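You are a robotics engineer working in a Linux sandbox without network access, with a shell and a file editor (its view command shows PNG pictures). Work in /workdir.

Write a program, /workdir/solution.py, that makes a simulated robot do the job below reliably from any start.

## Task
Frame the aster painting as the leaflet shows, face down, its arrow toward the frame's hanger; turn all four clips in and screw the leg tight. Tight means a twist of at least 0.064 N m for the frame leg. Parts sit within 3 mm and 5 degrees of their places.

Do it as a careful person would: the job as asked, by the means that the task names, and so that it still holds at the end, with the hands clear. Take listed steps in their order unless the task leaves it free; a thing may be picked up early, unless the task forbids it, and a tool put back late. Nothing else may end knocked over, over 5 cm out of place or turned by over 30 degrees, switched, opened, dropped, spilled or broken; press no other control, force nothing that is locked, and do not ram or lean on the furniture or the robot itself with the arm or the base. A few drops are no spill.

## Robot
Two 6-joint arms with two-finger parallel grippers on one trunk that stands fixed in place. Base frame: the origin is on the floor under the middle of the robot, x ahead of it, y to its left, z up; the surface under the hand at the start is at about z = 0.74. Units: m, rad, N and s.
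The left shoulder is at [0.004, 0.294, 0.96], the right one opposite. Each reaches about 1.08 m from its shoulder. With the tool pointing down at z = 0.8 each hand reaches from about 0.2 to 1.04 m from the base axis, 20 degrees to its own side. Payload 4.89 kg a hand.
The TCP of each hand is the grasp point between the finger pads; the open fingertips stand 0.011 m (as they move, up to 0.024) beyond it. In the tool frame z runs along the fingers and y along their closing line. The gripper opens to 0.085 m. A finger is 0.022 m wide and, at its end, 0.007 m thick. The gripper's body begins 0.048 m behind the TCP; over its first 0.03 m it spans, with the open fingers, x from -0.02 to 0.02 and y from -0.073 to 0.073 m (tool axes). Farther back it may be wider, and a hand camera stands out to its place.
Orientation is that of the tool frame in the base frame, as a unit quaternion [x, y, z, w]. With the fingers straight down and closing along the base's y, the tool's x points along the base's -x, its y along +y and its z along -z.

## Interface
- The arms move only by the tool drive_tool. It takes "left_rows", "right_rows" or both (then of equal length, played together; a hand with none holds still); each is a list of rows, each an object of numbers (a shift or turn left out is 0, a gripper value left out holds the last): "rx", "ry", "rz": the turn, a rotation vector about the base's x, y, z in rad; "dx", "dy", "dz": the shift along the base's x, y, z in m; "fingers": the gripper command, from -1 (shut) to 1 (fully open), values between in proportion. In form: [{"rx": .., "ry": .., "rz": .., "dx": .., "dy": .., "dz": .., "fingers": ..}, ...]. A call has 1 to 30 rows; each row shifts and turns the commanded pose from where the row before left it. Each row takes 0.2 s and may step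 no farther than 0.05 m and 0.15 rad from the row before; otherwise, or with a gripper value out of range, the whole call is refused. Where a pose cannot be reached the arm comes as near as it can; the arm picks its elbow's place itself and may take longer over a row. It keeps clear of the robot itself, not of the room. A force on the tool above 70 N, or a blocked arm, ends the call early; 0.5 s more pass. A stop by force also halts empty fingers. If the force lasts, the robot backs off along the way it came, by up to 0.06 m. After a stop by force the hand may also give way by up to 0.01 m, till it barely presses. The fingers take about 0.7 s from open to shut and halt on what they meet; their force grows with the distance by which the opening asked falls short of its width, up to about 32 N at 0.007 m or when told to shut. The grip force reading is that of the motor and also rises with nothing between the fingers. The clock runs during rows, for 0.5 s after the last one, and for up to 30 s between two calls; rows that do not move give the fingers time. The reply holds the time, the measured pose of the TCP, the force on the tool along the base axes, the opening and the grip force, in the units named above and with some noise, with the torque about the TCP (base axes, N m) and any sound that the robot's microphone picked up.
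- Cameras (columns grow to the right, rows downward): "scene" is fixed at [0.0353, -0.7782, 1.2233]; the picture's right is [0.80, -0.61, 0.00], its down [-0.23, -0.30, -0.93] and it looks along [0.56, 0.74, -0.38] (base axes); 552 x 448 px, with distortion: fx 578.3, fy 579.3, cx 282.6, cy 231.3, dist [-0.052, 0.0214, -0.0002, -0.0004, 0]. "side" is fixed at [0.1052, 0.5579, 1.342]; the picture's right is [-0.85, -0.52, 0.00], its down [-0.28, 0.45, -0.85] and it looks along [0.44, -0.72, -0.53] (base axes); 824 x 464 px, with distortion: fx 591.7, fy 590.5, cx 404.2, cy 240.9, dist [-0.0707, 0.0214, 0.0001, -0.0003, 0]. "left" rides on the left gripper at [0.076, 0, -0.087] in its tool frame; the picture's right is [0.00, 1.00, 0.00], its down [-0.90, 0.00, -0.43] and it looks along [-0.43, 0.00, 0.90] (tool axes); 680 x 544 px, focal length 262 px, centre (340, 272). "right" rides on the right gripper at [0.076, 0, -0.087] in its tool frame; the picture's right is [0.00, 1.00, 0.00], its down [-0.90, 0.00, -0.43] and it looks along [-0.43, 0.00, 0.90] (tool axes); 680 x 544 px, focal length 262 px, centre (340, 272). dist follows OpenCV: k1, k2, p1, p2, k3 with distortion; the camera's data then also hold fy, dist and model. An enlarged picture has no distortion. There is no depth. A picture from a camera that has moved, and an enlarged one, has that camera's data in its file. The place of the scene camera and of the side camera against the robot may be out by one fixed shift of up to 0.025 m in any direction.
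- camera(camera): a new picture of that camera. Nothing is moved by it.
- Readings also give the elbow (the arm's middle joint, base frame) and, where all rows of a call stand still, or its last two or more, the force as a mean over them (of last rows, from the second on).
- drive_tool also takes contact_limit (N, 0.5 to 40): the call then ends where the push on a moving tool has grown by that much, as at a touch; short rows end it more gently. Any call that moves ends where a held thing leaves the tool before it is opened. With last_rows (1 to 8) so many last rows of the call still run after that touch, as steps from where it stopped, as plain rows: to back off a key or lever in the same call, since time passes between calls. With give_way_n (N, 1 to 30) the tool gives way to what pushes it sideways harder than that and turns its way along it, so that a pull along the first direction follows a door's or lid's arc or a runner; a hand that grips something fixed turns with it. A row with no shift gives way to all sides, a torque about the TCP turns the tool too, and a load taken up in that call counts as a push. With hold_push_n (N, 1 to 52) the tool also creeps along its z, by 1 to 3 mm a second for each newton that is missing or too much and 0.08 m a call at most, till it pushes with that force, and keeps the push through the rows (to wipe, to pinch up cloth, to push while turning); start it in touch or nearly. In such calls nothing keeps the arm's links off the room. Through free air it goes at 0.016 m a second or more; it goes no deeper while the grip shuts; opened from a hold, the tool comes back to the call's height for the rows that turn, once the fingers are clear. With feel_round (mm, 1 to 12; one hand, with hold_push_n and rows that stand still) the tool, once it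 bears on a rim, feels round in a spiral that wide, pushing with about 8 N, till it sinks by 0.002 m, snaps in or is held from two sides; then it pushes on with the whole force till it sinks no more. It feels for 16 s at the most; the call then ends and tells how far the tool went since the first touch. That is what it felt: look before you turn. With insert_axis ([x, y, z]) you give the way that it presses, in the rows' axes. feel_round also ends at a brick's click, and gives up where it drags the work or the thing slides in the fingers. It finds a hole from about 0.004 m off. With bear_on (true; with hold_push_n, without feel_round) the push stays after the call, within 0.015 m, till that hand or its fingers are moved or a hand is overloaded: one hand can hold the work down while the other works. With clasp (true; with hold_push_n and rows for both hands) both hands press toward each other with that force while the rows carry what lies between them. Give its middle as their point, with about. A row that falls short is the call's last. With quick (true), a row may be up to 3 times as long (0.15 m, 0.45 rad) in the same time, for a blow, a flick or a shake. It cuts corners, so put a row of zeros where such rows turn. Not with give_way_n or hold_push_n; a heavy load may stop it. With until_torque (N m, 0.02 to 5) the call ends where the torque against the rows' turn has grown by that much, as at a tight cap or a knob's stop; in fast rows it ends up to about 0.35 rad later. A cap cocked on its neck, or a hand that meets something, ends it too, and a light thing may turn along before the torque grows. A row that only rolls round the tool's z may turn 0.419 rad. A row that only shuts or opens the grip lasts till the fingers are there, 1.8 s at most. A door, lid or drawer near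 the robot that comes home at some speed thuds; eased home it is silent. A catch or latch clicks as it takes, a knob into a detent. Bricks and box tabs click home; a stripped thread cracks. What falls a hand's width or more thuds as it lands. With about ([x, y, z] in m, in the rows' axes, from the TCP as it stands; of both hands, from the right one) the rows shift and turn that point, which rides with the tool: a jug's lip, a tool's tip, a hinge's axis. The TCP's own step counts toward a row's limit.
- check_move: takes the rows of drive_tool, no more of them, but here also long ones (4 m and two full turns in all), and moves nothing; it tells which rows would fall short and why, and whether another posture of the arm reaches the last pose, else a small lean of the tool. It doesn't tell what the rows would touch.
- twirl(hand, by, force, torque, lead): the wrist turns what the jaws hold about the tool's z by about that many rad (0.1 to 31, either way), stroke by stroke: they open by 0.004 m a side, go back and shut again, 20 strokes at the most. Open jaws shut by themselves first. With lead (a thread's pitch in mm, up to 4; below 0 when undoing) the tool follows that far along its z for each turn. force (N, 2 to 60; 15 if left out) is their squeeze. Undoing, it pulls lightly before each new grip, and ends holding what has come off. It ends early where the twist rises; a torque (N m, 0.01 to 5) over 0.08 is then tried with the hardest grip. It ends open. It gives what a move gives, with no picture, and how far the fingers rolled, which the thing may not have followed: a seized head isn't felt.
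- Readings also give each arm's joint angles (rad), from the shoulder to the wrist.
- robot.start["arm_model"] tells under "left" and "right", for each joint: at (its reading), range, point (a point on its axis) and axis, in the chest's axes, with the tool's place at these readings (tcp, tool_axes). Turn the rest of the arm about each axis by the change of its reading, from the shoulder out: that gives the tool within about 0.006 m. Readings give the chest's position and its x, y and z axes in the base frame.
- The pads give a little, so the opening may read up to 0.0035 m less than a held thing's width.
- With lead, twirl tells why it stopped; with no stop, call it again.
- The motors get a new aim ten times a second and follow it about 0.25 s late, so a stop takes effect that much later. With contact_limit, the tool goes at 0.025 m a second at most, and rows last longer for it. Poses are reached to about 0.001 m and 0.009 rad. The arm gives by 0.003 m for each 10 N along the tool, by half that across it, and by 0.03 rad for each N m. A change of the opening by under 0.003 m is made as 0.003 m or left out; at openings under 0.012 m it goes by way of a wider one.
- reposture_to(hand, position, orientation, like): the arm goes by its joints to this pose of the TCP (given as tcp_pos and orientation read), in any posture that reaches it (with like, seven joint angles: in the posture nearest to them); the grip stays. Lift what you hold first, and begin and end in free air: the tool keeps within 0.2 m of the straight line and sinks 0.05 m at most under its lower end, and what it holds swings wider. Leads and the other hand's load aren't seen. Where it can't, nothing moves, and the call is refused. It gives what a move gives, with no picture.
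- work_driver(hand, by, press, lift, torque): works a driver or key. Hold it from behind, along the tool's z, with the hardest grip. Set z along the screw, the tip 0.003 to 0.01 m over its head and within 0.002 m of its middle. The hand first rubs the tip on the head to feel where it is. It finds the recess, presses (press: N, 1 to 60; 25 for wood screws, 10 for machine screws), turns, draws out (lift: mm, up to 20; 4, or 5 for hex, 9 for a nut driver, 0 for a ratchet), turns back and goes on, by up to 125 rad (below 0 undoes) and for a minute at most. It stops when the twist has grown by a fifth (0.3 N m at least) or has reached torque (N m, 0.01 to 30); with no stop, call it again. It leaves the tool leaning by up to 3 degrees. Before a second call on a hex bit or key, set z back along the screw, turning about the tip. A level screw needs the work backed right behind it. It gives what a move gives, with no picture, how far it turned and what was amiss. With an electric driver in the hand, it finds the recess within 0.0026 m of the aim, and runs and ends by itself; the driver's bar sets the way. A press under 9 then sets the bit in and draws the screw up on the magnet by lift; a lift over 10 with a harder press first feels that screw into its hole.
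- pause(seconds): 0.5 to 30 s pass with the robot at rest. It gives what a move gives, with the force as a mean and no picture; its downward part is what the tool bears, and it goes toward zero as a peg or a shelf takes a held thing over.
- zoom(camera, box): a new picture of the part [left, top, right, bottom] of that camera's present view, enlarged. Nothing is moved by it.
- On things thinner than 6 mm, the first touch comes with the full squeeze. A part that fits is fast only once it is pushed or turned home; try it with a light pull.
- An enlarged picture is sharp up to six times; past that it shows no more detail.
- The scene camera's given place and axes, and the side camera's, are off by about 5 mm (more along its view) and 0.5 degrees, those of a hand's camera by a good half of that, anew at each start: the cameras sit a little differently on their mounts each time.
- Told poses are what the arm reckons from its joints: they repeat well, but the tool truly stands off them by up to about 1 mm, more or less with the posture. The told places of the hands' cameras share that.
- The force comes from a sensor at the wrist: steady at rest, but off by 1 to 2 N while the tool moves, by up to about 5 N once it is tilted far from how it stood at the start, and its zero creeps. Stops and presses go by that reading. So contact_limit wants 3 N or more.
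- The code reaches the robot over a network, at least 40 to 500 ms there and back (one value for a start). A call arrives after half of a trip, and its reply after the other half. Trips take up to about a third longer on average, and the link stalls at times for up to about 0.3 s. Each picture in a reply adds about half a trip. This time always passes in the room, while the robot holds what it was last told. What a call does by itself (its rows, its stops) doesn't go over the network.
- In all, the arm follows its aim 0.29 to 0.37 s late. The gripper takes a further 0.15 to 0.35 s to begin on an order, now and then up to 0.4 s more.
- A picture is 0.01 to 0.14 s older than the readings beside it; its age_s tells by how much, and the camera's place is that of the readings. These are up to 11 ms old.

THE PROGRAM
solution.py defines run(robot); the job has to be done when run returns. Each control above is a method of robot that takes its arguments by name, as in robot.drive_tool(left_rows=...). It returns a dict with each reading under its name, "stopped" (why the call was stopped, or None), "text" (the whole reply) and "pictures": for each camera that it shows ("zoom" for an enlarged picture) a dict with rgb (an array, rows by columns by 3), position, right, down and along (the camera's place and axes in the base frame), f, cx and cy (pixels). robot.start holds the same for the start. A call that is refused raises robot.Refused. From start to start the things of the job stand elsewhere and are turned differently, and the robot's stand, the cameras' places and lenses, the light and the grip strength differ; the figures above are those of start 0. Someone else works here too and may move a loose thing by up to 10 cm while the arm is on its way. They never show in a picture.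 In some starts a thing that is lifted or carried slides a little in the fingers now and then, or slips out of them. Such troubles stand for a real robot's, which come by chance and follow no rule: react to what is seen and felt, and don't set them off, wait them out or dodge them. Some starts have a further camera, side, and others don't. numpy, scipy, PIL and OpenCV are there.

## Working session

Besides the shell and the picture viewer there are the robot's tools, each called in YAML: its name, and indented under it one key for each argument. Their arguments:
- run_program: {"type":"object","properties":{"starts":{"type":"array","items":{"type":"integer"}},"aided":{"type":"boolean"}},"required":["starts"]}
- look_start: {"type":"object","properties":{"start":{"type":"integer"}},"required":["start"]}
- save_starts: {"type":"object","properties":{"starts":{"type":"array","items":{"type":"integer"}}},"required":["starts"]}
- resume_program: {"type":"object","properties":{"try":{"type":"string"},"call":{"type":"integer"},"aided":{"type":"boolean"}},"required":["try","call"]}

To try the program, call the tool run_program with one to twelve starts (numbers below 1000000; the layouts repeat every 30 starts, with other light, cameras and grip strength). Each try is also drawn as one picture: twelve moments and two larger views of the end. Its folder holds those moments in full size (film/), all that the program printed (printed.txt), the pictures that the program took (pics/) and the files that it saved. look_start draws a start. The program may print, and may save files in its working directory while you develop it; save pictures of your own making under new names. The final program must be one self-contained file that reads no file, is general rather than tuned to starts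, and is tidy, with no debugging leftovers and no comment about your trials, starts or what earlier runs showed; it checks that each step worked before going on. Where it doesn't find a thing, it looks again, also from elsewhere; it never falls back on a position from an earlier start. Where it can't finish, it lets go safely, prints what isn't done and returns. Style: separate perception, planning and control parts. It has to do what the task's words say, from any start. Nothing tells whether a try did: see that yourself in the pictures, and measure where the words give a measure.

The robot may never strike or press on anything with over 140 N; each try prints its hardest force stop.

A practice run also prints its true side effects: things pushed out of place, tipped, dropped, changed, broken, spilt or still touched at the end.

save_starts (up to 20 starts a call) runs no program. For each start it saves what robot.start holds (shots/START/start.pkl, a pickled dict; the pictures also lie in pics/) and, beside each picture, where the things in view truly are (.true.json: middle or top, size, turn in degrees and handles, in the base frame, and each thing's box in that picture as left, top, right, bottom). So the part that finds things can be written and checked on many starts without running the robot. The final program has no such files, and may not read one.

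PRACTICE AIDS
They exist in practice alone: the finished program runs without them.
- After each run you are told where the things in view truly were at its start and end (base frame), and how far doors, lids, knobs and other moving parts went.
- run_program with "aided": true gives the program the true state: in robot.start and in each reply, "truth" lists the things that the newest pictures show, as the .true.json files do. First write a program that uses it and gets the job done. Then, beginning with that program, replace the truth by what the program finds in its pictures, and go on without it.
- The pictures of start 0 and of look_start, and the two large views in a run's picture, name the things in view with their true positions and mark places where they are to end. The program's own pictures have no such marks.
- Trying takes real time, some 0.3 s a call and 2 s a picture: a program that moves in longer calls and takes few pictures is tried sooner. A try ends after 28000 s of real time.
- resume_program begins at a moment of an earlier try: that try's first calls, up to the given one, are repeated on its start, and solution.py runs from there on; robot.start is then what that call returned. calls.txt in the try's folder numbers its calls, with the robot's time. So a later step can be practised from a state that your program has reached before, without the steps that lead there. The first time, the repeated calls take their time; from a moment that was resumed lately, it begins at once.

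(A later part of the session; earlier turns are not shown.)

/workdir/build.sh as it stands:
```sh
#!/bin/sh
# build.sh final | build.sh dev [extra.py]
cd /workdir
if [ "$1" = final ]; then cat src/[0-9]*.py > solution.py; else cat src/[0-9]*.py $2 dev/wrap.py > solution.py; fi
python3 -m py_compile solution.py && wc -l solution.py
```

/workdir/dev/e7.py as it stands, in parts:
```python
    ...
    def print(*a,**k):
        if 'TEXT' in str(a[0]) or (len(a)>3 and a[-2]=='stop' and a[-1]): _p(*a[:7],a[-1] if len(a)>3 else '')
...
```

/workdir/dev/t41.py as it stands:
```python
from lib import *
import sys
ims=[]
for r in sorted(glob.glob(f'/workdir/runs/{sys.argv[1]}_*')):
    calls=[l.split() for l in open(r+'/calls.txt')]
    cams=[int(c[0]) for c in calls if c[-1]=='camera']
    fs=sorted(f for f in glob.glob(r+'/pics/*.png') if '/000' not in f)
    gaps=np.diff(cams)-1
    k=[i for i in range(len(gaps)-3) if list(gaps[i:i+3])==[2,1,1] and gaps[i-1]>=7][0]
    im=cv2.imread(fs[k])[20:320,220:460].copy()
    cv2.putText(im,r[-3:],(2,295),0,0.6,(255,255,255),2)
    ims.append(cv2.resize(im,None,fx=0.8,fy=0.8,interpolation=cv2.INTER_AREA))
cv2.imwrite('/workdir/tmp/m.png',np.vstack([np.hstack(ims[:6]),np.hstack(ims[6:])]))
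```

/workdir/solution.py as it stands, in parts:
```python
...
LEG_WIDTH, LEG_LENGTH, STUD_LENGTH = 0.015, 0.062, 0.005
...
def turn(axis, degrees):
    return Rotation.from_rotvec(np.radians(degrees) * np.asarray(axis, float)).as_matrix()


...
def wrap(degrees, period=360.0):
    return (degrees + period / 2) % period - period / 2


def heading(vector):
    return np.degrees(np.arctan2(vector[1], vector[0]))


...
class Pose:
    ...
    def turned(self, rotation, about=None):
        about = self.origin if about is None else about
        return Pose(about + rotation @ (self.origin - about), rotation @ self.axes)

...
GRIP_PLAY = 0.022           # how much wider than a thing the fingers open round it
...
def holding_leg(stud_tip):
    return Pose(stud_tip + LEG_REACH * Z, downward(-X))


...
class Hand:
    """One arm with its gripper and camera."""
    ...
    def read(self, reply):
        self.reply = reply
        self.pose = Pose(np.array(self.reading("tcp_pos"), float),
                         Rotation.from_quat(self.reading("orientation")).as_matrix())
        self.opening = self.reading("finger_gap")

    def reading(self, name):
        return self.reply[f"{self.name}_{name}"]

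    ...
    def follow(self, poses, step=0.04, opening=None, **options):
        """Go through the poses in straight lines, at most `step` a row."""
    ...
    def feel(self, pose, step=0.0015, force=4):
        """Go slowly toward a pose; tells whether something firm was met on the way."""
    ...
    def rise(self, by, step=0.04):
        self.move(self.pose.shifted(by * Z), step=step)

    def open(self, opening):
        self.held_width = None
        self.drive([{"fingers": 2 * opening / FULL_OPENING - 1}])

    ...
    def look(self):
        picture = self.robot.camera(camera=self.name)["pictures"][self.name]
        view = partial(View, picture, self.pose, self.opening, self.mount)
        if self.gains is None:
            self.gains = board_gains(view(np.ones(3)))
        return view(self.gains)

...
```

run_program:
  starts: [661,662,663,664,665,666,667,668,669,670,671,672]

```text
start 661: the program ran to its end; ended at 680 s after 254 calls; force stops 0; side effects: none; picture: runs/065_start661/film.png
truly, at the start (base frame, m): acrylic pane middle [0.345, -0.275, 0.799], turned -90.0 degrees; window mount middle [0.48, 0.205, 0.799], turned -90.0 degrees; aster painting middle [0.48, -0.275, 0.799], turned -90.0 degrees; frame backboard middle [0.341, 0.205, 0.799], turned -90.0 degrees; frame leg middle [0.31, -0.105, 0.788], turned -90.0 degrees; left turn clip middle [0.452, 0.048, 0.767], turned to 0.0 degrees (shut 0.0, open 90.0); picture frame leaflet middle [0.709, 0.033, 0.873], turned -90.0 degrees; far turn clip middle [0.508, -0.003, 0.767], turned to 0.0 degrees (shut 0.0, open 90.0); picture frame middle [0.45, -0.035, 0.757], turned -90.0 degrees; picture frame drawing board middle [0.42, -0.035, 0.75], turned -90.0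 degrees; right turn clip middle [0.448, -0.118, 0.767], turned to 0.0 degrees (shut 0.0, open 90.0); near turn clip middle [0.392, -0.083, 0.767], turned to 0.0 degrees (shut 0.0, open 90.0)
truly, at the end (base frame, m): acrylic pane middle [0.449, -0.036, 0.755], turned -93.0 degrees; window mount middle [0.449, -0.036, 0.757], turned -94.0 degrees; aster painting middle [0.449, -0.036, 0.759], turned -94.0 degrees; frame backboard middle [0.449, -0.036, 0.764], turned -94.0 degrees; frame leg middle [0.475, -0.037, 0.797], turned -94.0 degrees; left turn clip middle [0.445, 0.037, 0.767], turned to 89.7 degrees (shut 0.0, open 90.0); right turn clip middle [0.453, -0.109, 0.767], turned to 90.9 degrees (shut 0.0, open 90.0); near turn clip middle [0.399, -0.071, 0.767], turned to 90.0 degrees (shut 0.0, open 90.0); far turn clip middle [0.499, 0.003, 0.767], turned to 89.9 degrees (shut 0.0, open 90.0)
truly, parts that move: left turn clip turns from 0 (shut) to 90 (open) degrees: 0 at the start, 0 to 89.7 on the way, 89.7 at the end; far turn clip turns from 0 (shut) to 90 (open) degrees: 0 at the start, 0 to 90 on the way, 89.9 at the end; right turn clip turns from 0 (shut) to 90 (open) degrees: 0 at the start, 0 to 90.9 on the way, 90.9 at the end; near turn clip turns from 0 (shut) to 90 (open) degrees: 0 at the start, 0 to 90.1 on the way, 90 at the end
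The leg has taken a twist of 0.12 N m.
The painting is framed, the clips are turned in and the leg is tight.

start 662: the program ran to its end; ended at 692 s after 257 calls; force stops 0; side effects: none; picture: runs/065_start662/film.png
truly, at the start (base frame, m): acrylic pane middle [0.295, -0.225, 0.799], turned -90.0 degrees; window mount middle [0.43, 0.255, 0.799], turned -90.0 degrees; aster painting middle [0.43, -0.225, 0.799], turned -90.0 degrees; frame backboard middle [0.291, 0.255, 0.799], turned -90.0 degrees; frame leg middle [0.26, -0.055, 0.788], turned -90.0 degrees; picture frame leaflet middle [0.663, 0.143, 0.873], turned -94.0 degrees; far turn clip middle [0.458, 0.047, 0.767], turned to 0.0 degrees (shut 0.0, open 90.0); left turn clip middle [0.402, 0.098, 0.767], turned to 0.0 degrees (shut 0.0, open 90.0); right turn clip middle [0.398, -0.068, 0.767], turned to 0.0 degrees (shut 0.0, open 90.0)
truly, at the end (base frame, m): acrylic pane middle [0.4, 0.014, 0.755], turned -91.0 degrees; window mount middle [0.399, 0.015, 0.757], turned -91.0 degrees; aster painting middle [0.4, 0.016, 0.759], turned -91.0 degrees; frame backboard middle [0.4, 0.015, 0.764], turned -91.0 degrees; frame leg middle [0.426, 0.015, 0.797], turned -101.0 degrees; right turn clip middle [0.407, -0.058, 0.767], turned to 90.0 degrees (shut 0.0, open 90.0); left turn clip middle [0.392, 0.087, 0.767], turned to 90.1 degrees (shut 0.0, open 90.0); near turn clip middle [0.352, -0.023, 0.767], turned to 90.0 degrees (shut 0.0, open 90.0); far turn clip middle [0.448, 0.056, 0.767], turned to 90.0 degrees (shut 0.0, open 90.0); picture frame leaflet middle [0.663, 0.143, 0.873], turned -94.0 degrees
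truly, parts that move: far turn clip turns from 0 (shut) to 90 (open) degrees: 0 at the start, 0 to 90 on the way, 90 at the end; left turn clip turns from 0 (shut) to 90 (open) degrees: 0 at the start, 0 to 90.1 on the way, 90.1 at the end; right turn clip turns from 0 (shut) to 90 (open) degrees: 0 at the start, 0 to 90 on the way, 90 at the end; near turn clip turns from 0 (shut) to 90 (open) degrees: 0 at the start, 0 to 90 on the way, 90 at the end
The leg has taken a twist of 0.12 N m.
The painting is framed, the clips are turned in and the leg is tight.

start 663: the program ran to its end; ended at 632 s after 255 calls; force stops 0; side effects: none; picture: runs/065_start663/film.png
truly, at the start (base frame, m): acrylic pane middle [0.295, -0.225, 0.799], turned -90.0 degrees; window mount middle [0.43, 0.255, 0.799], turned -90.0 degrees; aster painting middle [0.43, -0.225, 0.799], turned -90.0 degrees; frame backboard middle [0.291, 0.255, 0.799], turned -90.0 degrees; frame leg middle [0.26, -0.055, 0.788], turned -90.0 degrees; picture frame leaflet middle [0.657, 0.018, 0.873], turned -87.0 degrees; left turn clip middle [0.402, 0.098, 0.767], turned to 0.0 degrees (shut 0.0, open 90.0); far turn clip middle [0.458, 0.047, 0.767], turned to 0.0 degrees (shut 0.0, open 90.0); picture frame middle [0.4, 0.015, 0.757], turned -90.0 degrees; picture frame drawing board middle [0.37, 0.015, 0.75], turned -90.0 degrees; right turn clip middle [0.398, -0.068, 0.767], turned to 0.0 degrees (shut 0.0, open 90.0); near turn clip middle [0.342, -0.033, 0.767], turned to 0.0 degrees (shut 0.0, open 90.0)
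truly, at the end (base frame, m): acrylic pane middle [0.398, 0.014, 0.755], turned -90.0 degrees; window mount middle [0.398, 0.014, 0.757], turned -91.0 degrees; aster painting middle [0.398, 0.014, 0.759], turned -91.0 degrees; frame backboard middle [0.398, 0.015, 0.764], turned -91.0 degrees; frame leg middle [0.424, 0.014, 0.797], turned -92.0 degrees; left turn clip middle [0.39, 0.087, 0.767], turned to 90.5 degrees (shut 0.0, open 90.0); right turn clip middle [0.405, -0.058, 0.767], turned to 89.7 degrees (shut 0.0, open 90.0); near turn clip middle [0.35, -0.023, 0.767], turned to 90.5 degrees (shut 0.0, open 90.0); far turn clip middle [0.446, 0.056, 0.767], turned to 90.1 degrees (shut 0.0, open 90.0)
truly, parts that move: left turn clip turns from 0 (shut) to 90 (open) degrees: 0 at the start, 0 to 90.5 on the way, 90.5 at the end; far turn clip turns from 0 (shut) to 90 (open) degrees: 0 at the start, 0 to 90.1 on the way, 90.1 at the end; right turn clip turns from 0 (shut) to 90 (open) degrees: 0 at the start, 0 to 89.7 on the way, 89.7 at the end; near turn clip turns from 0 (shut) to 90 (open) degrees: 0 at the start, 0 to 90.5 on the way, 90.5 at the end
The leg has taken a twist of 0.12 N m.
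The painting is framed, the clips are turned in and the leg is tight.

start 664: the program ran to its end; ended at 665 s after 256 calls; force stops 0; side effects: none; picture: runs/065_start664/film.png
truly, at the start (base frame, m): acrylic pane middle [0.295, -0.225, 0.799], turned -90.0 degrees; window mount middle [0.43, 0.255, 0.799], turned -90.0 degrees; aster painting middle [0.43, -0.225, 0.799], turned -90.0 degrees; frame backboard middle [0.291, 0.255, 0.799], turned -90.0 degrees; frame leg middle [0.26, -0.055, 0.788], turned -90.0 degrees; picture frame leaflet middle [0.676, -0.047, 0.873], turned -95.0 degrees
truly, at the end (base frame, m): acrylic pane middle [0.401, 0.013, 0.755], turned -91.0 degrees; window mount middle [0.401, 0.014, 0.757], turned -91.0 degrees; aster painting middle [0.401, 0.014, 0.759], turned -91.0 degrees; frame backboard middle [0.401, 0.014, 0.764], turned -92.0 degrees; frame leg middle [0.427, 0.013, 0.797], turned -92.0 degrees; right turn clip middle [0.407, -0.059, 0.767], turned to 90.5 degrees (shut 0.0, open 90.0); left turn clip middle [0.394, 0.086, 0.767], turned to 89.9 degrees (shut 0.0, open 90.0); near turn clip middle [0.352, -0.023, 0.767], turned to 89.8 degrees (shut 0.0, open 90.0); far turn clip middle [0.449, 0.055, 0.767], turned to 89.8 degrees (shut 0.0, open 90.0)
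truly, parts that move: left turn clip turns from 0 (shut) to 90 (open) degrees: 0 at the start, 0 to 89.9 on the way, 89.9 at the end; far turn clip turns from 0 (shut) to 90 (open) degrees: 0 at the start, 0 to 90 on the way, 89.8 at the end; near turn clip turns from 0 (shut) to 90 (open) degrees: 0 at the start, 0 to 89.8 on the way, 89.8 at the end; right turn clip turns from 0 (shut) to 90 (open) degrees: 0 at the start, 0 to 90.5 on the way, 90.5 at the end
The leg has taken a twist of 0.12 N m.
The painting is framed, the clips are turned in and the leg is tight.

start 665: the program ran to its end; ended at 691 s after 258 calls; force stops 0; side effects: none; picture: runs/065_start665/film.png
truly, at the start (base frame, m): acrylic pane middle [0.295, -0.225, 0.799], turned -90.0 degrees; window mount middle [0.43, 0.255, 0.799], turned -90.0 degrees; aster painting middle [0.43, -0.225, 0.799], turned -90.0 degrees; frame backboard middle [0.291, 0.255, 0.799], turned -90.0 degrees; frame leg middle [0.26, -0.055, 0.788], turned -90.0 degrees; light switch rocker middle [0.986, 0.35, 1.143], turned to 7.0 degrees (shut -7.0, open 7.0); picture frame leaflet middle [0.642, 0.012, 0.873], turned -90.0 degrees; left turn clip middle [0.402, 0.098, 0.767], turned to 0.0 degrees (shut 0.0, open 90.0); far turn clip middle [0.458, 0.047, 0.767], turned to 0.0 degrees (shut 0.0, open 90.0)
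truly, at the end (base frame, m): acrylic pane middle [0.397, 0.015, 0.755], turned -90.0 degrees; window mount middle [0.397, 0.015, 0.757], turned -90.0 degrees; aster painting middle [0.397, 0.015, 0.759], turned -90.0 degrees; frame backboard middle [0.397, 0.015, 0.764], turned -90.0 degrees; frame leg middle [0.423, 0.015, 0.797], turned -92.0 degrees; right turn clip middle [0.405, -0.057, 0.767], turned to 90.3 degrees (shut 0.0, open 90.0); left turn clip middle [0.389, 0.088, 0.767], turned to 89.8 degrees (shut 0.0, open 90.0); near turn clip middle [0.349, -0.023, 0.767], turned to 90.3 degrees (shut 0.0, open 90.0); far turn clip middle [0.444, 0.057, 0.767], turned to 89.8 degrees (shut 0.0, open 90.0)
truly, parts that move: light switch rocker turns from -7 (shut) to 7 (open) degrees: 7 at the start, 7 to 7 on the way, 7 at the end; left turn clip turns from 0 (shut) to 90 (open) degrees: 0 at the start, 0 to 89.8 on the way, 89.8 at the end; far turn clip turns from 0 (shut) to 90 (open) degrees: 0 at the start, 0 to 89.8 on the way, 89.8 at the end; near turn clip turns from 0 (shut) to 90 (open) degrees: 0 at the start, 0 to 90.3 on the way, 90.3 at the end; right turn clip turns from 0 (shut) to 90 (open) degrees: 0 at the start, 0 to 90.3 on the way, 90.3 at the end
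The leg has taken a twist of 0.12 N m.
The painting is framed, the clips are turned in and the leg is tight.

start 666: the program ran to its end; ended at 724 s after 253 calls; force stops 0; side effects: none; picture: runs/065_start666/film.png
truly, at the start (base frame, m): acrylic pane middle [0.295, -0.225, 0.799], turned -90.0 degrees; window mount middle [0.43, 0.255, 0.799], turned -90.0 degrees; aster painting middle [0.43, -0.225, 0.799], turned -90.0 degrees; frame backboard middle [0.291, 0.255, 0.799], turned -90.0 degrees; frame leg middle [0.26, -0.055, 0.788], turned -90.0 degrees; picture frame leaflet middle [0.669, 0.026, 0.873], turned -84.0 degrees; left turn clip middle [0.402, 0.098, 0.767], turned to 0.0 degrees (shut 0.0, open 90.0); far turn clip middle [0.458, 0.047, 0.767], turned to 0.0 degrees (shut 0.0, open 90.0); right turn clip middle [0.398, -0.068, 0.767], turned to 0.0 degrees (shut 0.0, open 90.0); picture frame middle [0.4, 0.015, 0.757], turned -90.0 degrees; light switch rocker middle [0.986, 0.35, 1.143], turned to 7.0 degrees (shut -7.0, open 7.0); picture frame drawing board middle [0.37, 0.015, 0.75], turned -90.0 degrees
truly, at the end (base frame, m): acrylic pane middle [0.401, 0.017, 0.755], turned -91.0 degrees; window mount middle [0.401, 0.016, 0.757], turned -92.0 degrees; aster painting middle [0.401, 0.016, 0.759], turned -92.0 degrees; frame backboard middle [0.401, 0.016, 0.764], turned -92.0 degrees; frame leg middle [0.427, 0.016, 0.797], turned -91.0 degrees; left turn clip middle [0.395, 0.089, 0.767], turned to 89.5 degrees (shut 0.0, open 90.0); right turn clip middle [0.407, -0.057, 0.767], turned to 89.8 degrees (shut 0.0, open 90.0); near turn clip middle [0.353, -0.021, 0.767], turned to 90.2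 degrees (shut 0.0, open 90.0); far turn clip middle [0.449, 0.057, 0.767], turned to 89.7 degrees (shut 0.0, open 90.0)
truly, parts that move: left turn clip turns from 0 (shut) to 90 (open) degrees: 0 at the start, 0 to 89.5 on the way, 89.5 at the end; far turn clip turns from 0 (shut) to 90 (open) degrees: 0 at the start, 0 to 89.7 on the way, 89.7 at the end; right turn clip turns from 0 (shut) to 90 (open) degrees: 0 at the start, 0 to 89.8 on the way, 89.8 at the end; light switch rocker turns from -7 (shut) to 7 (open) degrees: 7 at the start, 7 to 7 on the way, 7 at the end; near turn clip turns from 0 (shut) to 90 (open) degrees: 0 at the start, 0 to 90.2 on the way, 90.2 at the end
The leg has taken a twist of 0.12 N m.
The painting is framed, the clips are turned in and the leg is tight.

start 667: the program ran to its end; ended at 677 s after 260 calls; force stops 0; side effects: none; picture: runs/065_start667/film.png
truly, at the start (base frame, m): acrylic pane middle [0.395, -0.225, 0.799], turned -90.0 degrees; window mount middle [0.53, 0.255, 0.799], turned -90.0 degrees; aster painting middle [0.53, -0.225, 0.799], turned -90.0 degrees; frame backboard middle [0.391, 0.255, 0.799], turned -90.0 degrees; frame leg middle [0.36, -0.055, 0.788], turned -90.0 degrees; right turn clip middle [0.498, -0.068, 0.767], turned to 0.0 degrees (shut 0.0, open 90.0); left turn clip middle [0.502, 0.098, 0.767], turned to 0.0 degrees (shut 0.0, open 90.0); picture frame leaflet middle [0.784, -0.068, 0.873], turned -78.0 degrees; far turn clip middle [0.558, 0.047, 0.767], turned to 0.0 degrees (shut 0.0, open 90.0); near turn clip middle [0.442, -0.033, 0.767], turned to 0.0 degrees (shut 0.0, open 90.0); picture frame middle [0.5, 0.015, 0.757], turned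 -90.0 degrees
truly, at the end (base frame, m): acrylic pane middle [0.498, 0.016, 0.755], turned -91.0 degrees; window mount middle [0.498, 0.016, 0.757], turned -91.0 degrees; aster painting middle [0.498, 0.017, 0.759], turned -91.0 degrees; frame backboard middle [0.498, 0.017, 0.764], turned -92.0 degrees; frame leg middle [0.524, 0.016, 0.797], turned -93.0 degrees; left turn clip middle [0.491, 0.089, 0.767], turned to 90.2 degrees (shut 0.0, open 90.0); right turn clip middle [0.504, -0.056, 0.767], turned to 91.2 degrees (shut 0.0, open 90.0); far turn clip middle [0.546, 0.057, 0.767], turned to 89.4 degrees (shut 0.0, open 90.0); near turn clip middle [0.45, -0.021, 0.767], turned to 90.2 degrees (shut 0.0, open 90.0)
truly, parts that move: right turn clip turns from 0 (shut) to 90 (open) degrees: 0 at the start, 0 to 91.3 on the way, 91.2 at the end; left turn clip turns from 0 (shut) to 90 (open) degrees: 0 at the start, 0 to 90.2 on the way, 90.2 at the end; far turn clip turns from 0 (shut) to 90 (open) degrees: 0 at the start, 0 to 89.4 on the way, 89.4 at the end; near turn clip turns from 0 (shut) to 90 (open) degrees: 0 at the start, 0 to 90.2 on the way, 90.2 at the end
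The leg has taken a twist of 0.12 N m.
The painting is framed, the clips are turned in and the leg is tight.

start 668: the program ran to its end; ended at 715 s after 256 calls; force stops 0; side effects: none; picture: runs/065_start668/film.png
truly, at the start (base frame, m): acrylic pane middle [0.395, -0.225, 0.799], turned -90.0 degrees; window mount middle [0.53, 0.255, 0.799], turned -90.0 degrees; aster painting middle [0.53, -0.225, 0.799], turned -90.0 degrees; frame backboard middle [0.391, 0.255, 0.799], turned -90.0 degrees; frame leg middle [0.36, -0.055, 0.788], turned -90.0 degrees; left turn clip middle [0.502, 0.098, 0.767], turned to 0.0 degrees (shut 0.0, open 90.0); far turn clip middle [0.558, 0.047, 0.767], turned to 0.0 degrees (shut 0.0, open 90.0); picture frame middle [0.5, 0.015, 0.757], turned -90.0 degrees; picture frame drawing board middle [0.47, 0.015, 0.75], turned -90.0 degrees; right turn clip middle [0.498, -0.068, 0.767], turned to 0.0 degrees (shut 0.0, open 90.0); picture frame leaflet middle [0.79, 0.076, 0.873], turned -76.0 degrees; near turn clip middle [0.442, -0.033, 0.767], turned to 0.0 degrees (shut 0.0, open 90.0)
truly, at the end (base frame, m): acrylic pane middle [0.5, 0.014, 0.755], turned -92.0 degrees; window mount middle [0.5, 0.014, 0.757], turned -93.0 degrees; aster painting middle [0.5, 0.014, 0.759], turned -93.0 degrees; frame backboard middle [0.5, 0.014, 0.764], turned -93.0 degrees; frame leg middle [0.526, 0.013, 0.797], turned -93.0 degrees; left turn clip middle [0.495, 0.087, 0.767], turned to 90.2 degrees (shut 0.0, open 90.0); right turn clip middle [0.505, -0.059, 0.767], turned to 89.7 degrees (shut 0.0, open 90.0); far turn clip middle [0.549, 0.054, 0.767], turned to 89.8 degrees (shut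 0.0, open 90.0); near turn clip middle [0.451, -0.022, 0.767], turned to 89.5 degrees (shut 0.0, open 90.0)
truly, parts that move: left turn clip turns from 0 (shut) to 90 (open) degrees: 0 at the start, 0 to 90.3 on the way, 90.2 at the end; far turn clip turns from 0 (shut) to 90 (open) degrees: 0 at the start, 0 to 89.8 on the way, 89.8 at the end; right turn clip turns from 0 (shut) to 90 (open) degrees: 0 at the start, 0 to 89.8 on the way, 89.7 at the end; near turn clip turns from 0 (shut) to 90 (open) degrees: 0 at the start, 0 to 89.6 on the way, 89.5 at the end
The leg has taken a twist of 0.12 N m.
The painting is framed, the clips are turned in and the leg is tight.

start 669: the program ran to its end; ended at 713 s after 259 calls; force stops 0; side effects: none; picture: runs/065_start669/film.png
truly, at the start (base frame, m): acrylic pane middle [0.295, -0.225, 0.799], turned -90.0 degrees; window mount middle [0.43, 0.255, 0.799], turned -90.0 degrees; aster painting middle [0.43, -0.225, 0.799], turned -90.0 degrees; frame backboard middle [0.291, 0.255, 0.799], turned -90.0 degrees; frame leg middle [0.26, -0.055, 0.788], turned -90.0 degrees; picture frame leaflet middle [0.681, 0.052, 0.873], turned -85.0 degrees; right turn clip middle [0.398, -0.068, 0.767], turned to 0.0 degrees (shut 0.0, open 90.0); far turn clip middle [0.458, 0.047, 0.767], turned to 0.0 degrees (shut 0.0, open 90.0); left turn clip middle [0.402, 0.098, 0.767], turned to 0.0 degrees (shut 0.0, open 90.0); picture frame middle [0.4, 0.015, 0.757], turned -90.0 degrees; near turn clip middle [0.342, -0.033, 0.767], turned to 0.0 degrees (shut 0.0, open 90.0); picture frame drawing board middle [0.37, 0.015, 0.75], turned -90.0 degrees
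truly, at the end (base frame, m): acrylic pane middle [0.4, 0.015, 0.755], turned -91.0 degrees; window mount middle [0.401, 0.014, 0.757], turned -91.0 degrees; aster painting middle [0.401, 0.015, 0.759], turned -91.0 degrees; frame backboard middle [0.4, 0.014, 0.764], turned -91.0 degrees; frame leg middle [0.426, 0.014, 0.797], turned -92.0 degrees; right turn clip middle [0.407, -0.058, 0.767], turned to 89.7 degrees (shut 0.0, open 90.0); left turn clip middle [0.393, 0.087, 0.767], turned to 89.6 degrees (shut 0.0, open 90.0); near turn clip middle [0.352, -0.023, 0.767], turned to 90.1 degrees (shut 0.0, open 90.0); far turn clip middle [0.448, 0.056, 0.767], turned to 90.3 degrees (shut 0.0, open 90.0)
truly, parts that move: right turn clip turns from 0 (shut) to 90 (open) degrees: 0 at the start, 0 to 89.7 on the way, 89.7 at the end; far turn clip turns from 0 (shut) to 90 (open) degrees: 0 at the start, 0 to 90.3 on the way, 90.3 at the end; left turn clip turns from 0 (shut) to 90 (open) degrees: 0 at the start, 0 to 89.6 on the way, 89.6 at the end; near turn clip turns from 0 (shut) to 90 (open) degrees: 0 at the start, 0 to 90.1 on the way, 90.1 at the end
The leg has taken a twist of 0.12 N m.
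The painting is framed, the clips are turned in and the leg is tight.

start 670: the program ran to its end; ended at 721 s after 253 calls; force stops 0; side effects: none; picture: runs/065_start670/film.png
truly, at the start (base frame, m): acrylic pane middle [0.345, -0.325, 0.799], turned -90.0 degrees; window mount middle [0.48, 0.155, 0.799], turned -90.0 degrees; aster painting middle [0.48, -0.325, 0.799], turned -90.0 degrees; frame backboard middle [0.341, 0.155, 0.799], turned -90.0 degrees; frame leg middle [0.31, -0.155, 0.788], turned -90.0 degrees; right turn clip middle [0.448, -0.168, 0.767], turned to 0.0 degrees (shut 0.0, open 90.0); left turn clip middle [0.452, -0.002, 0.767], turned to 0.0 degrees (shut 0.0, open 90.0); far turn clip middle [0.508, -0.053, 0.767], turned to 0.0 degrees (shut 0.0, open 90.0); picture frame leaflet middle [0.731, -0.086, 0.873], turned -90.0 degrees; near turn clip middle [0.392, -0.133, 0.767], turned to 0.0 degrees (shut 0.0, open 90.0); picture frame middle [0.45, -0.085, 0.757], turned -90.0 degrees; picture frame drawing board middle [0.42, -0.085, 0.75], turned -90.0 degrees
truly, at the end (base frame, m): acrylic pane middle [0.451, -0.086, 0.755], turned -91.0 degrees; window mount middle [0.451, -0.086, 0.757], turned -91.0 degrees; aster painting middle [0.451, -0.085, 0.759], turned -91.0 degrees; frame backboard middle [0.451, -0.086, 0.764], turned -91.0 degrees; frame leg middle [0.477, -0.086, 0.797], turned -75.0 degrees; left turn clip middle [0.443, -0.013, 0.767], turned to 90.0 degrees (shut 0.0, open 90.0); right turn clip middle [0.458, -0.158, 0.767], turned to 89.9 degrees (shut 0.0, open 90.0); near turn clip middle [0.403, -0.123, 0.767], turned to 89.6 degrees (shut 0.0, open 90.0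); far turn clip middle [0.498, -0.044, 0.767], turned to 90.2 degrees (shut 0.0, open 90.0)
truly, parts that move: right turn clip turns from 0 (shut) to 90 (open) degrees: 0 at the start, 0 to 89.9 on the way, 89.9 at the end; left turn clip turns from 0 (shut) to 90 (open) degrees: 0 at the start, 0 to 90.1 on the way, 90 at the end; far turn clip turns from 0 (shut) to 90 (open) degrees: 0 at the start, 0 to 90.2 on the way, 90.2 at the end; near turn clip turns from 0 (shut) to 90 (open) degrees: 0 at the start, 0 to 89.6 on the way, 89.6 at the end
The leg has taken a twist of 0.12 N m.
The painting is framed, the clips are turned in and the leg is tight.

start 671: the program ran to its end; ended at 664 s after 257 calls; force stops 0; side effects: none; picture: runs/065_start671/film.png
truly, at the start (base frame, m): acrylic pane middle [0.395, -0.125, 0.799], turned -90.0 degrees; window mount middle [0.53, 0.355, 0.799], turned -90.0 degrees; aster painting middle [0.53, -0.125, 0.799], turned -90.0 degrees; frame backboard middle [0.391, 0.355, 0.799], turned -90.0 degrees; frame leg middle [0.36, 0.045, 0.788], turned -90.0 degrees; right turn clip middle [0.498, 0.032, 0.767], turned to 0.0 degrees (shut 0.0, open 90.0); left turn clip middle [0.502, 0.198, 0.767], turned to 0.0 degrees (shut 0.0, open 90.0); near turn clip middle [0.442, 0.067, 0.767], turned to 0.0 degrees (shut 0.0, open 90.0); picture frame leaflet middle [0.78, 0.174, 0.873], turned -83.0 degrees; far turn clip middle [0.558, 0.147, 0.767], turned to 0.0 degrees (shut 0.0, open 90.0); picture frame middle [0.5, 0.115, 0.757], turned -90.0 degrees; picture frame drawing board middle [0.47, 0.115, 0.75], turned -90.0 degrees
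truly, at the end (base frame, m): acrylic pane middle [0.5, 0.113, 0.755], turned -91.0 degrees; window mount middle [0.499, 0.112, 0.757], turned -91.0 degrees; aster painting middle [0.5, 0.113, 0.759], turned -91.0 degrees; frame backboard middle [0.5, 0.112, 0.764], turned -91.0 degrees; frame leg middle [0.526, 0.111, 0.797], turned -91.0 degrees; left turn clip middle [0.493, 0.185, 0.767], turned to 89.6 degrees (shut 0.0, open 90.0); right turn clip middle [0.506, 0.039, 0.767], turned to 90.0 degrees (shut 0.0, open 90.0); near turn clip middle [0.452, 0.075, 0.767], turned to 89.9 degrees (shut 0.0, open 90.0); far turn clip middle [0.548, 0.153, 0.767], turned to 90.2 degrees (shut 0.0, open 90.0)
truly, parts that move: right turn clip turns from 0 (shut) to 90 (open) degrees: 0 at the start, 0 to 90 on the way, 90 at the end; left turn clip turns from 0 (shut) to 90 (open) degrees: 0 at the start, 0 to 89.6 on the way, 89.6 at the end; near turn clip turns from 0 (shut) to 90 (open) degrees: 0 at the start, 0 to 89.9 on the way, 89.9 at the end; far turn clip turns from 0 (shut) to 90 (open) degrees: 0 at the start, 0 to 90.2 on the way, 90.2 at the end
The leg has taken a twist of 0.12 N m.
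The painting is framed, the clips are turned in and the leg is tight.

start 672: the program ran to its end; ended at 702 s after 259 calls; force stops 0; side effects: none; picture: runs/065_start672/film.png
truly, at the start (base frame, m): acrylic pane middle [0.295, -0.175, 0.799], turned -90.0 degrees; window mount middle [0.43, 0.305, 0.799], turned -90.0 degrees; aster painting middle [0.43, -0.175, 0.799], turned -90.0 degrees; frame backboard middle [0.291, 0.305, 0.799], turned -90.0 degrees; frame leg middle [0.26, -0.005, 0.788], turned -90.0 degrees; picture frame leaflet middle [0.68, 0.116, 0.873], turned -101.0 degrees; right turn clip middle [0.398, -0.018, 0.767], turned to 0.0 degrees (shut 0.0, open 90.0); far turn clip middle [0.458, 0.097, 0.767], turned to 0.0 degrees (shut 0.0, open 90.0); picture frame middle [0.4, 0.065, 0.757], turned -90.0 degrees; near turn clip middle [0.342, 0.017, 0.767], turned to 0.0 degrees (shut 0.0, open 90.0); picture frame drawing board middle [0.37, 0.065, 0.75], turned -90.0 degrees; left turn clip middle [0.402, 0.148, 0.767], turned to 0.0 degrees (shut 0.0, open 90.0)
truly, at the end (base frame, m): acrylic pane middle [0.401, 0.067, 0.755], turned -93.0 degrees; window mount middle [0.401, 0.067, 0.757], turned -93.0 degrees; aster painting middle [0.401, 0.066, 0.759], turned -93.0 degrees; frame backboard middle [0.401, 0.067, 0.764], turned -93.0 degrees; frame leg middle [0.426, 0.065, 0.797], turned -93.0 degrees; left turn clip middle [0.396, 0.139, 0.767], turned to 90.2 degrees (shut 0.0, open 90.0); right turn clip middle [0.405, -0.006, 0.767], turned to 90.1 degrees (shut 0.0, open 90.0); near turn clip middle [0.351, 0.031, 0.767], turned to 90.1 degrees (shut 0.0, open 90.0); far turn clip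 middle [0.45, 0.106, 0.767], turned to 89.6 degrees (shut 0.0, open 90.0)
truly, parts that move: right turn clip turns from 0 (shut) to 90 (open) degrees: 0 at the start, 0 to 90.1 on the way, 90.1 at the end; far turn clip turns from 0 (shut) to 90 (open) degrees: 0 at the start, 0 to 89.6 on the way, 89.6 at the end; near turn clip turns from 0 (shut) to 90 (open) degrees: 0 at the start, 0 to 90.1 on the way, 90.1 at the end; left turn clip turns from 0 (shut) to 90 (open) degrees: 0 at the start, 0 to 90.2 on the way, 90.2 at the end
The leg has taken a twist of 0.12 N m.
The painting is framed, the clips are turned in and the leg is tight.
```

```bash
cd /workdir; tail -14 runs/065_start670/calls.txt | tr '\n' ';'; ls dev/x_*; cat runs/047_*/printed.txt | head -40; cat > dev/x_twist.py <<'E'
def dev_run(robot):
    hand = min((Hand(robot, n) for n in ('left', 'right')), key=lambda h: h.pose.origin[2])
    print(hand.name, hand.pose.origin, hand.opening)
    axis = hand.pose.origin
    hand.open(LEG_WIDTH + GRIP_PLAY)
    hand.feel(holding_leg(np.append(axis[:2], 0.831 - LEG_LENGTH - STUD_LENGTH)), step=0.004)
    hand.open(0.0)
    hand.read(robot.pause(seconds=0.6))
    m0, h0 = hand.reading('moment')[2], heading(hand.pose.x)
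    for k in range(8):
        hand.follow([hand.pose.turned(turn(hand.pose.z, 1.5))])
        hand.read(robot.pause(seconds=0.6))
        print('%.1f deg  Mz %.3f' % (wrap(heading(hand.pose.x) - h0), hand.reading('moment')[2] - m0), end='; ')
    hand.open(LEG_WIDTH + GRIP_PLAY)
    hand.rise(0.08)
    hand.look()
E
./build.sh dev dev/x_twist.py
```

```text
240 609.3 s drive_tool;241 611.1 s drive_tool;242 661.9 s twirl;243 699.5 s twirl;244 701.3 s drive_tool;245 704.1 s drive_tool;246 705.6 s drive_tool;247 707.2 s drive_tool;248 709.6 s drive_tool;249 712.3 s drive_tool;250 713.8 s drive_tool;251 715.2 s drive_tool;252 717.2 s drive_tool;253 721.0 s drive_tool;dev/x_drop.py
dev/x_fall.py
dev/x_legshallow.py
dev/x_lower.py
dev/x_moved.py
dev/x_res.py
dev/x_shallow.py
dev/x_show.py
dev/x_state.py
dev/x_states.py
dev/x_step.py
dev/x_tight.py
dev/x_twist.py
0 hand 179.9 Mz 0.0 leg -69.0
3 hand 177.3 Mz 0.18 leg -69.0
6 hand 174.2 Mz 0.17 leg -69.0
9 hand 170.9 Mz 0.2 leg -69.0
12 hand 167.5 Mz 0.15 leg -69.0
15 hand 165.1 Mz 0.12 leg -69.0
18 hand 161.7 Mz 0.1 leg -69.0
21 hand 159.0 Mz 0.15 leg -69.0
24 hand 155.8 Mz 0.18 leg -69.0
27 hand 153.1 Mz 0.18 leg -70.0
30 hand 149.8 Mz 0.2 leg -70.0
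33 hand 147.1 Mz 0.16 leg -70.0
1575 solution.py
```

resume_program:
  try: "065_start670"
  call: 251
  aided: true

```text
start 670: the program ran to its end; ended at 750 s after 23 calls; force stops 0; side effects: none; picture: runs/066_start670/film.png
truly, at the start (base frame, m): acrylic pane middle [0.345, -0.325, 0.799], turned -90.0 degrees; window mount middle [0.48, 0.155, 0.799], turned -90.0 degrees; aster painting middle [0.48, -0.325, 0.799], turned -90.0 degrees; frame backboard middle [0.341, 0.155, 0.799], turned -90.0 degrees; frame leg middle [0.31, -0.155, 0.788], turned -90.0 degrees; right turn clip middle [0.448, -0.168, 0.767], turned to 0.0 degrees (shut 0.0, open 90.0); left turn clip middle [0.452, -0.002, 0.767], turned to 0.0 degrees (shut 0.0, open 90.0); far turn clip middle [0.508, -0.053, 0.767], turned to 0.0 degrees (shut 0.0, open 90.0); picture frame leaflet middle [0.731, -0.086, 0.873], turned -90.0 degrees; near turn clip middle [0.392, -0.133, 0.767], turned to 0.0 degrees (shut 0.0, open 90.0); picture frame middle [0.45, -0.085, 0.757], turned -90.0 degrees; picture frame drawing board middle [0.42, -0.085, 0.75], turned -90.0 degrees
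truly, at the end (base frame, m): acrylic pane middle [0.451, -0.086, 0.755], turned -91.0 degrees; window mount middle [0.451, -0.086, 0.757], turned -91.0 degrees; aster painting middle [0.451, -0.085, 0.759], turned -91.0 degrees; frame backboard middle [0.45, -0.085, 0.764], turned -91.0 degrees; frame leg middle [0.476, -0.086, 0.797], turned -75.0 degrees; far turn clip middle [0.498, -0.044, 0.767], turned to 90.2 degrees (shut 0.0, open 90.0); picture frame middle [0.45, -0.086, 0.757], turned -91.0 degrees; right turn clip middle [0.457, -0.158, 0.767], turned to 89.9 degrees (shut 0.0, open 90.0); left turn clip middle [0.443, -0.013, 0.767], turned to 90.0 degrees (shut 0.0, open 90.0); near turn clip middle [0.402, -0.123, 0.767], turned to 89.6 degrees (shut 0.0, open 90.0); picture frame drawing board middle [0.42, -0.085, 0.75], turned -90.0 degrees; picture frame leaflet middle [0.731, -0.086, 0.873], turned -90.0 degrees
truly, parts that move: right turn clip turns from 0 (shut) to 90 (open) degrees: 0 at the start, 0 to 89.9 on the way, 89.9 at the end; left turn clip turns from 0 (shut) to 90 (open) degrees: 0 at the start, 0 to 90.1 on the way, 90 at the end; far turn clip turns from 0 (shut) to 90 (open) degrees: 0 at the start, 0 to 90.2 on the way, 90.2 at the end; near turn clip turns from 0 (shut) to 90 (open) degrees: 0 at the start, 0 to 89.6 on the way, 89.6 at the end
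right [ 0.4763 -0.0861  0.8646] 0.0
-1.4 deg  Mz 0.120; -2.7 deg  Mz 0.130; -4.4 deg  Mz 0.130; -6.1 deg  Mz 0.090; -7.3 deg  Mz 0.080; -9.1 deg  Mz 0.120; -10.3 deg  Mz 0.120; -11.8 deg  Mz 0.150;
```

```bash
cd /workdir; cp tmp/solution_064.py solution.py; cmp solution.py runs/065_start672/solution.py && echo "identical to the tested file"; cd dev; python3 t41.py 065; cat slides3.py | head -20; python3 slides3.py 065; python3 slides3.py 064; grep -l -i "slip\|stopped" ../runs/06[45]_*/printed.txt; wc -l ../solution.py
```

```text
identical to the tested file
from lib import *
import sys
tot=0
for r in sum((sorted(glob.glob(f'/workdir/runs/{a}_*')) for a in sys.argv[1:]),[]):
    zs=[]
    for f in sorted(glob.glob(r+'/pics/*.json')):
        if 'true' in f or '/000' in f: continue
        j=json.load(open(f))
        if 'position' not in j: continue
        j['rgb']=np.zeros((4,4,3),np.uint8); v=V(j); z=v.tool.origin[2]*1e3; h=abs(abs(heading(v.tool.x))-90)
        if 25<h<40 and z<886 and z>800: zs.append(z)
    tot+=1
    d=[z-n for z,n in zip(zs,(827.8,835.5,837.5,839))]
    if len(zs)!=4 or max(np.abs(d))>3.5: print(os.path.basename(r),np.round(d,0),len(zs))
print(tot)
065_start661 [ 1. -0. 20. -0.] 4
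065_start667 [ 0.  8. -1. -0.] 4
065_start672 [0. 5. 1. 1.] 4
12
064_start651 [ 1. -0.  5.  1.] 4
12
1496 ../solution.py
```

View /workdir/tmp/m.png

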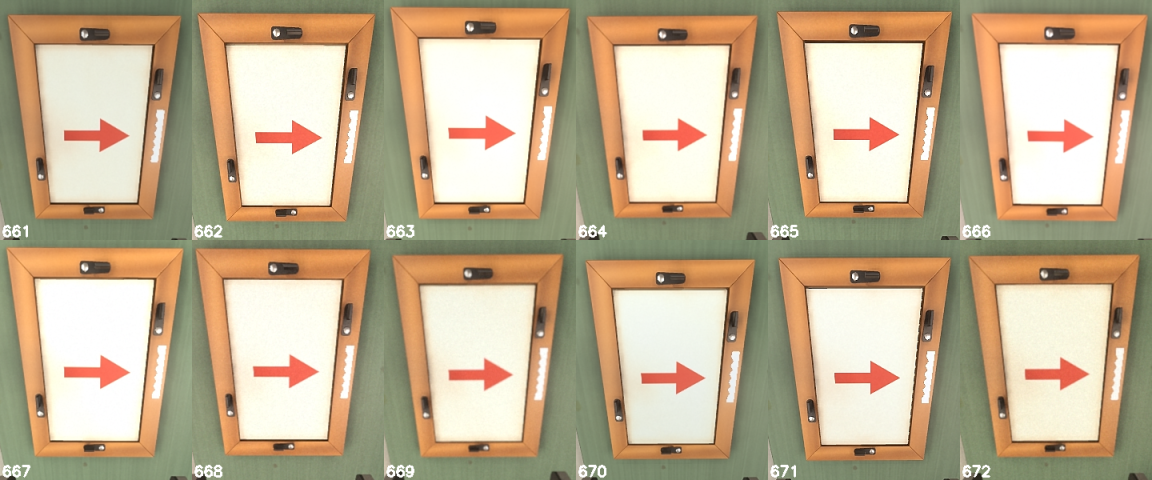

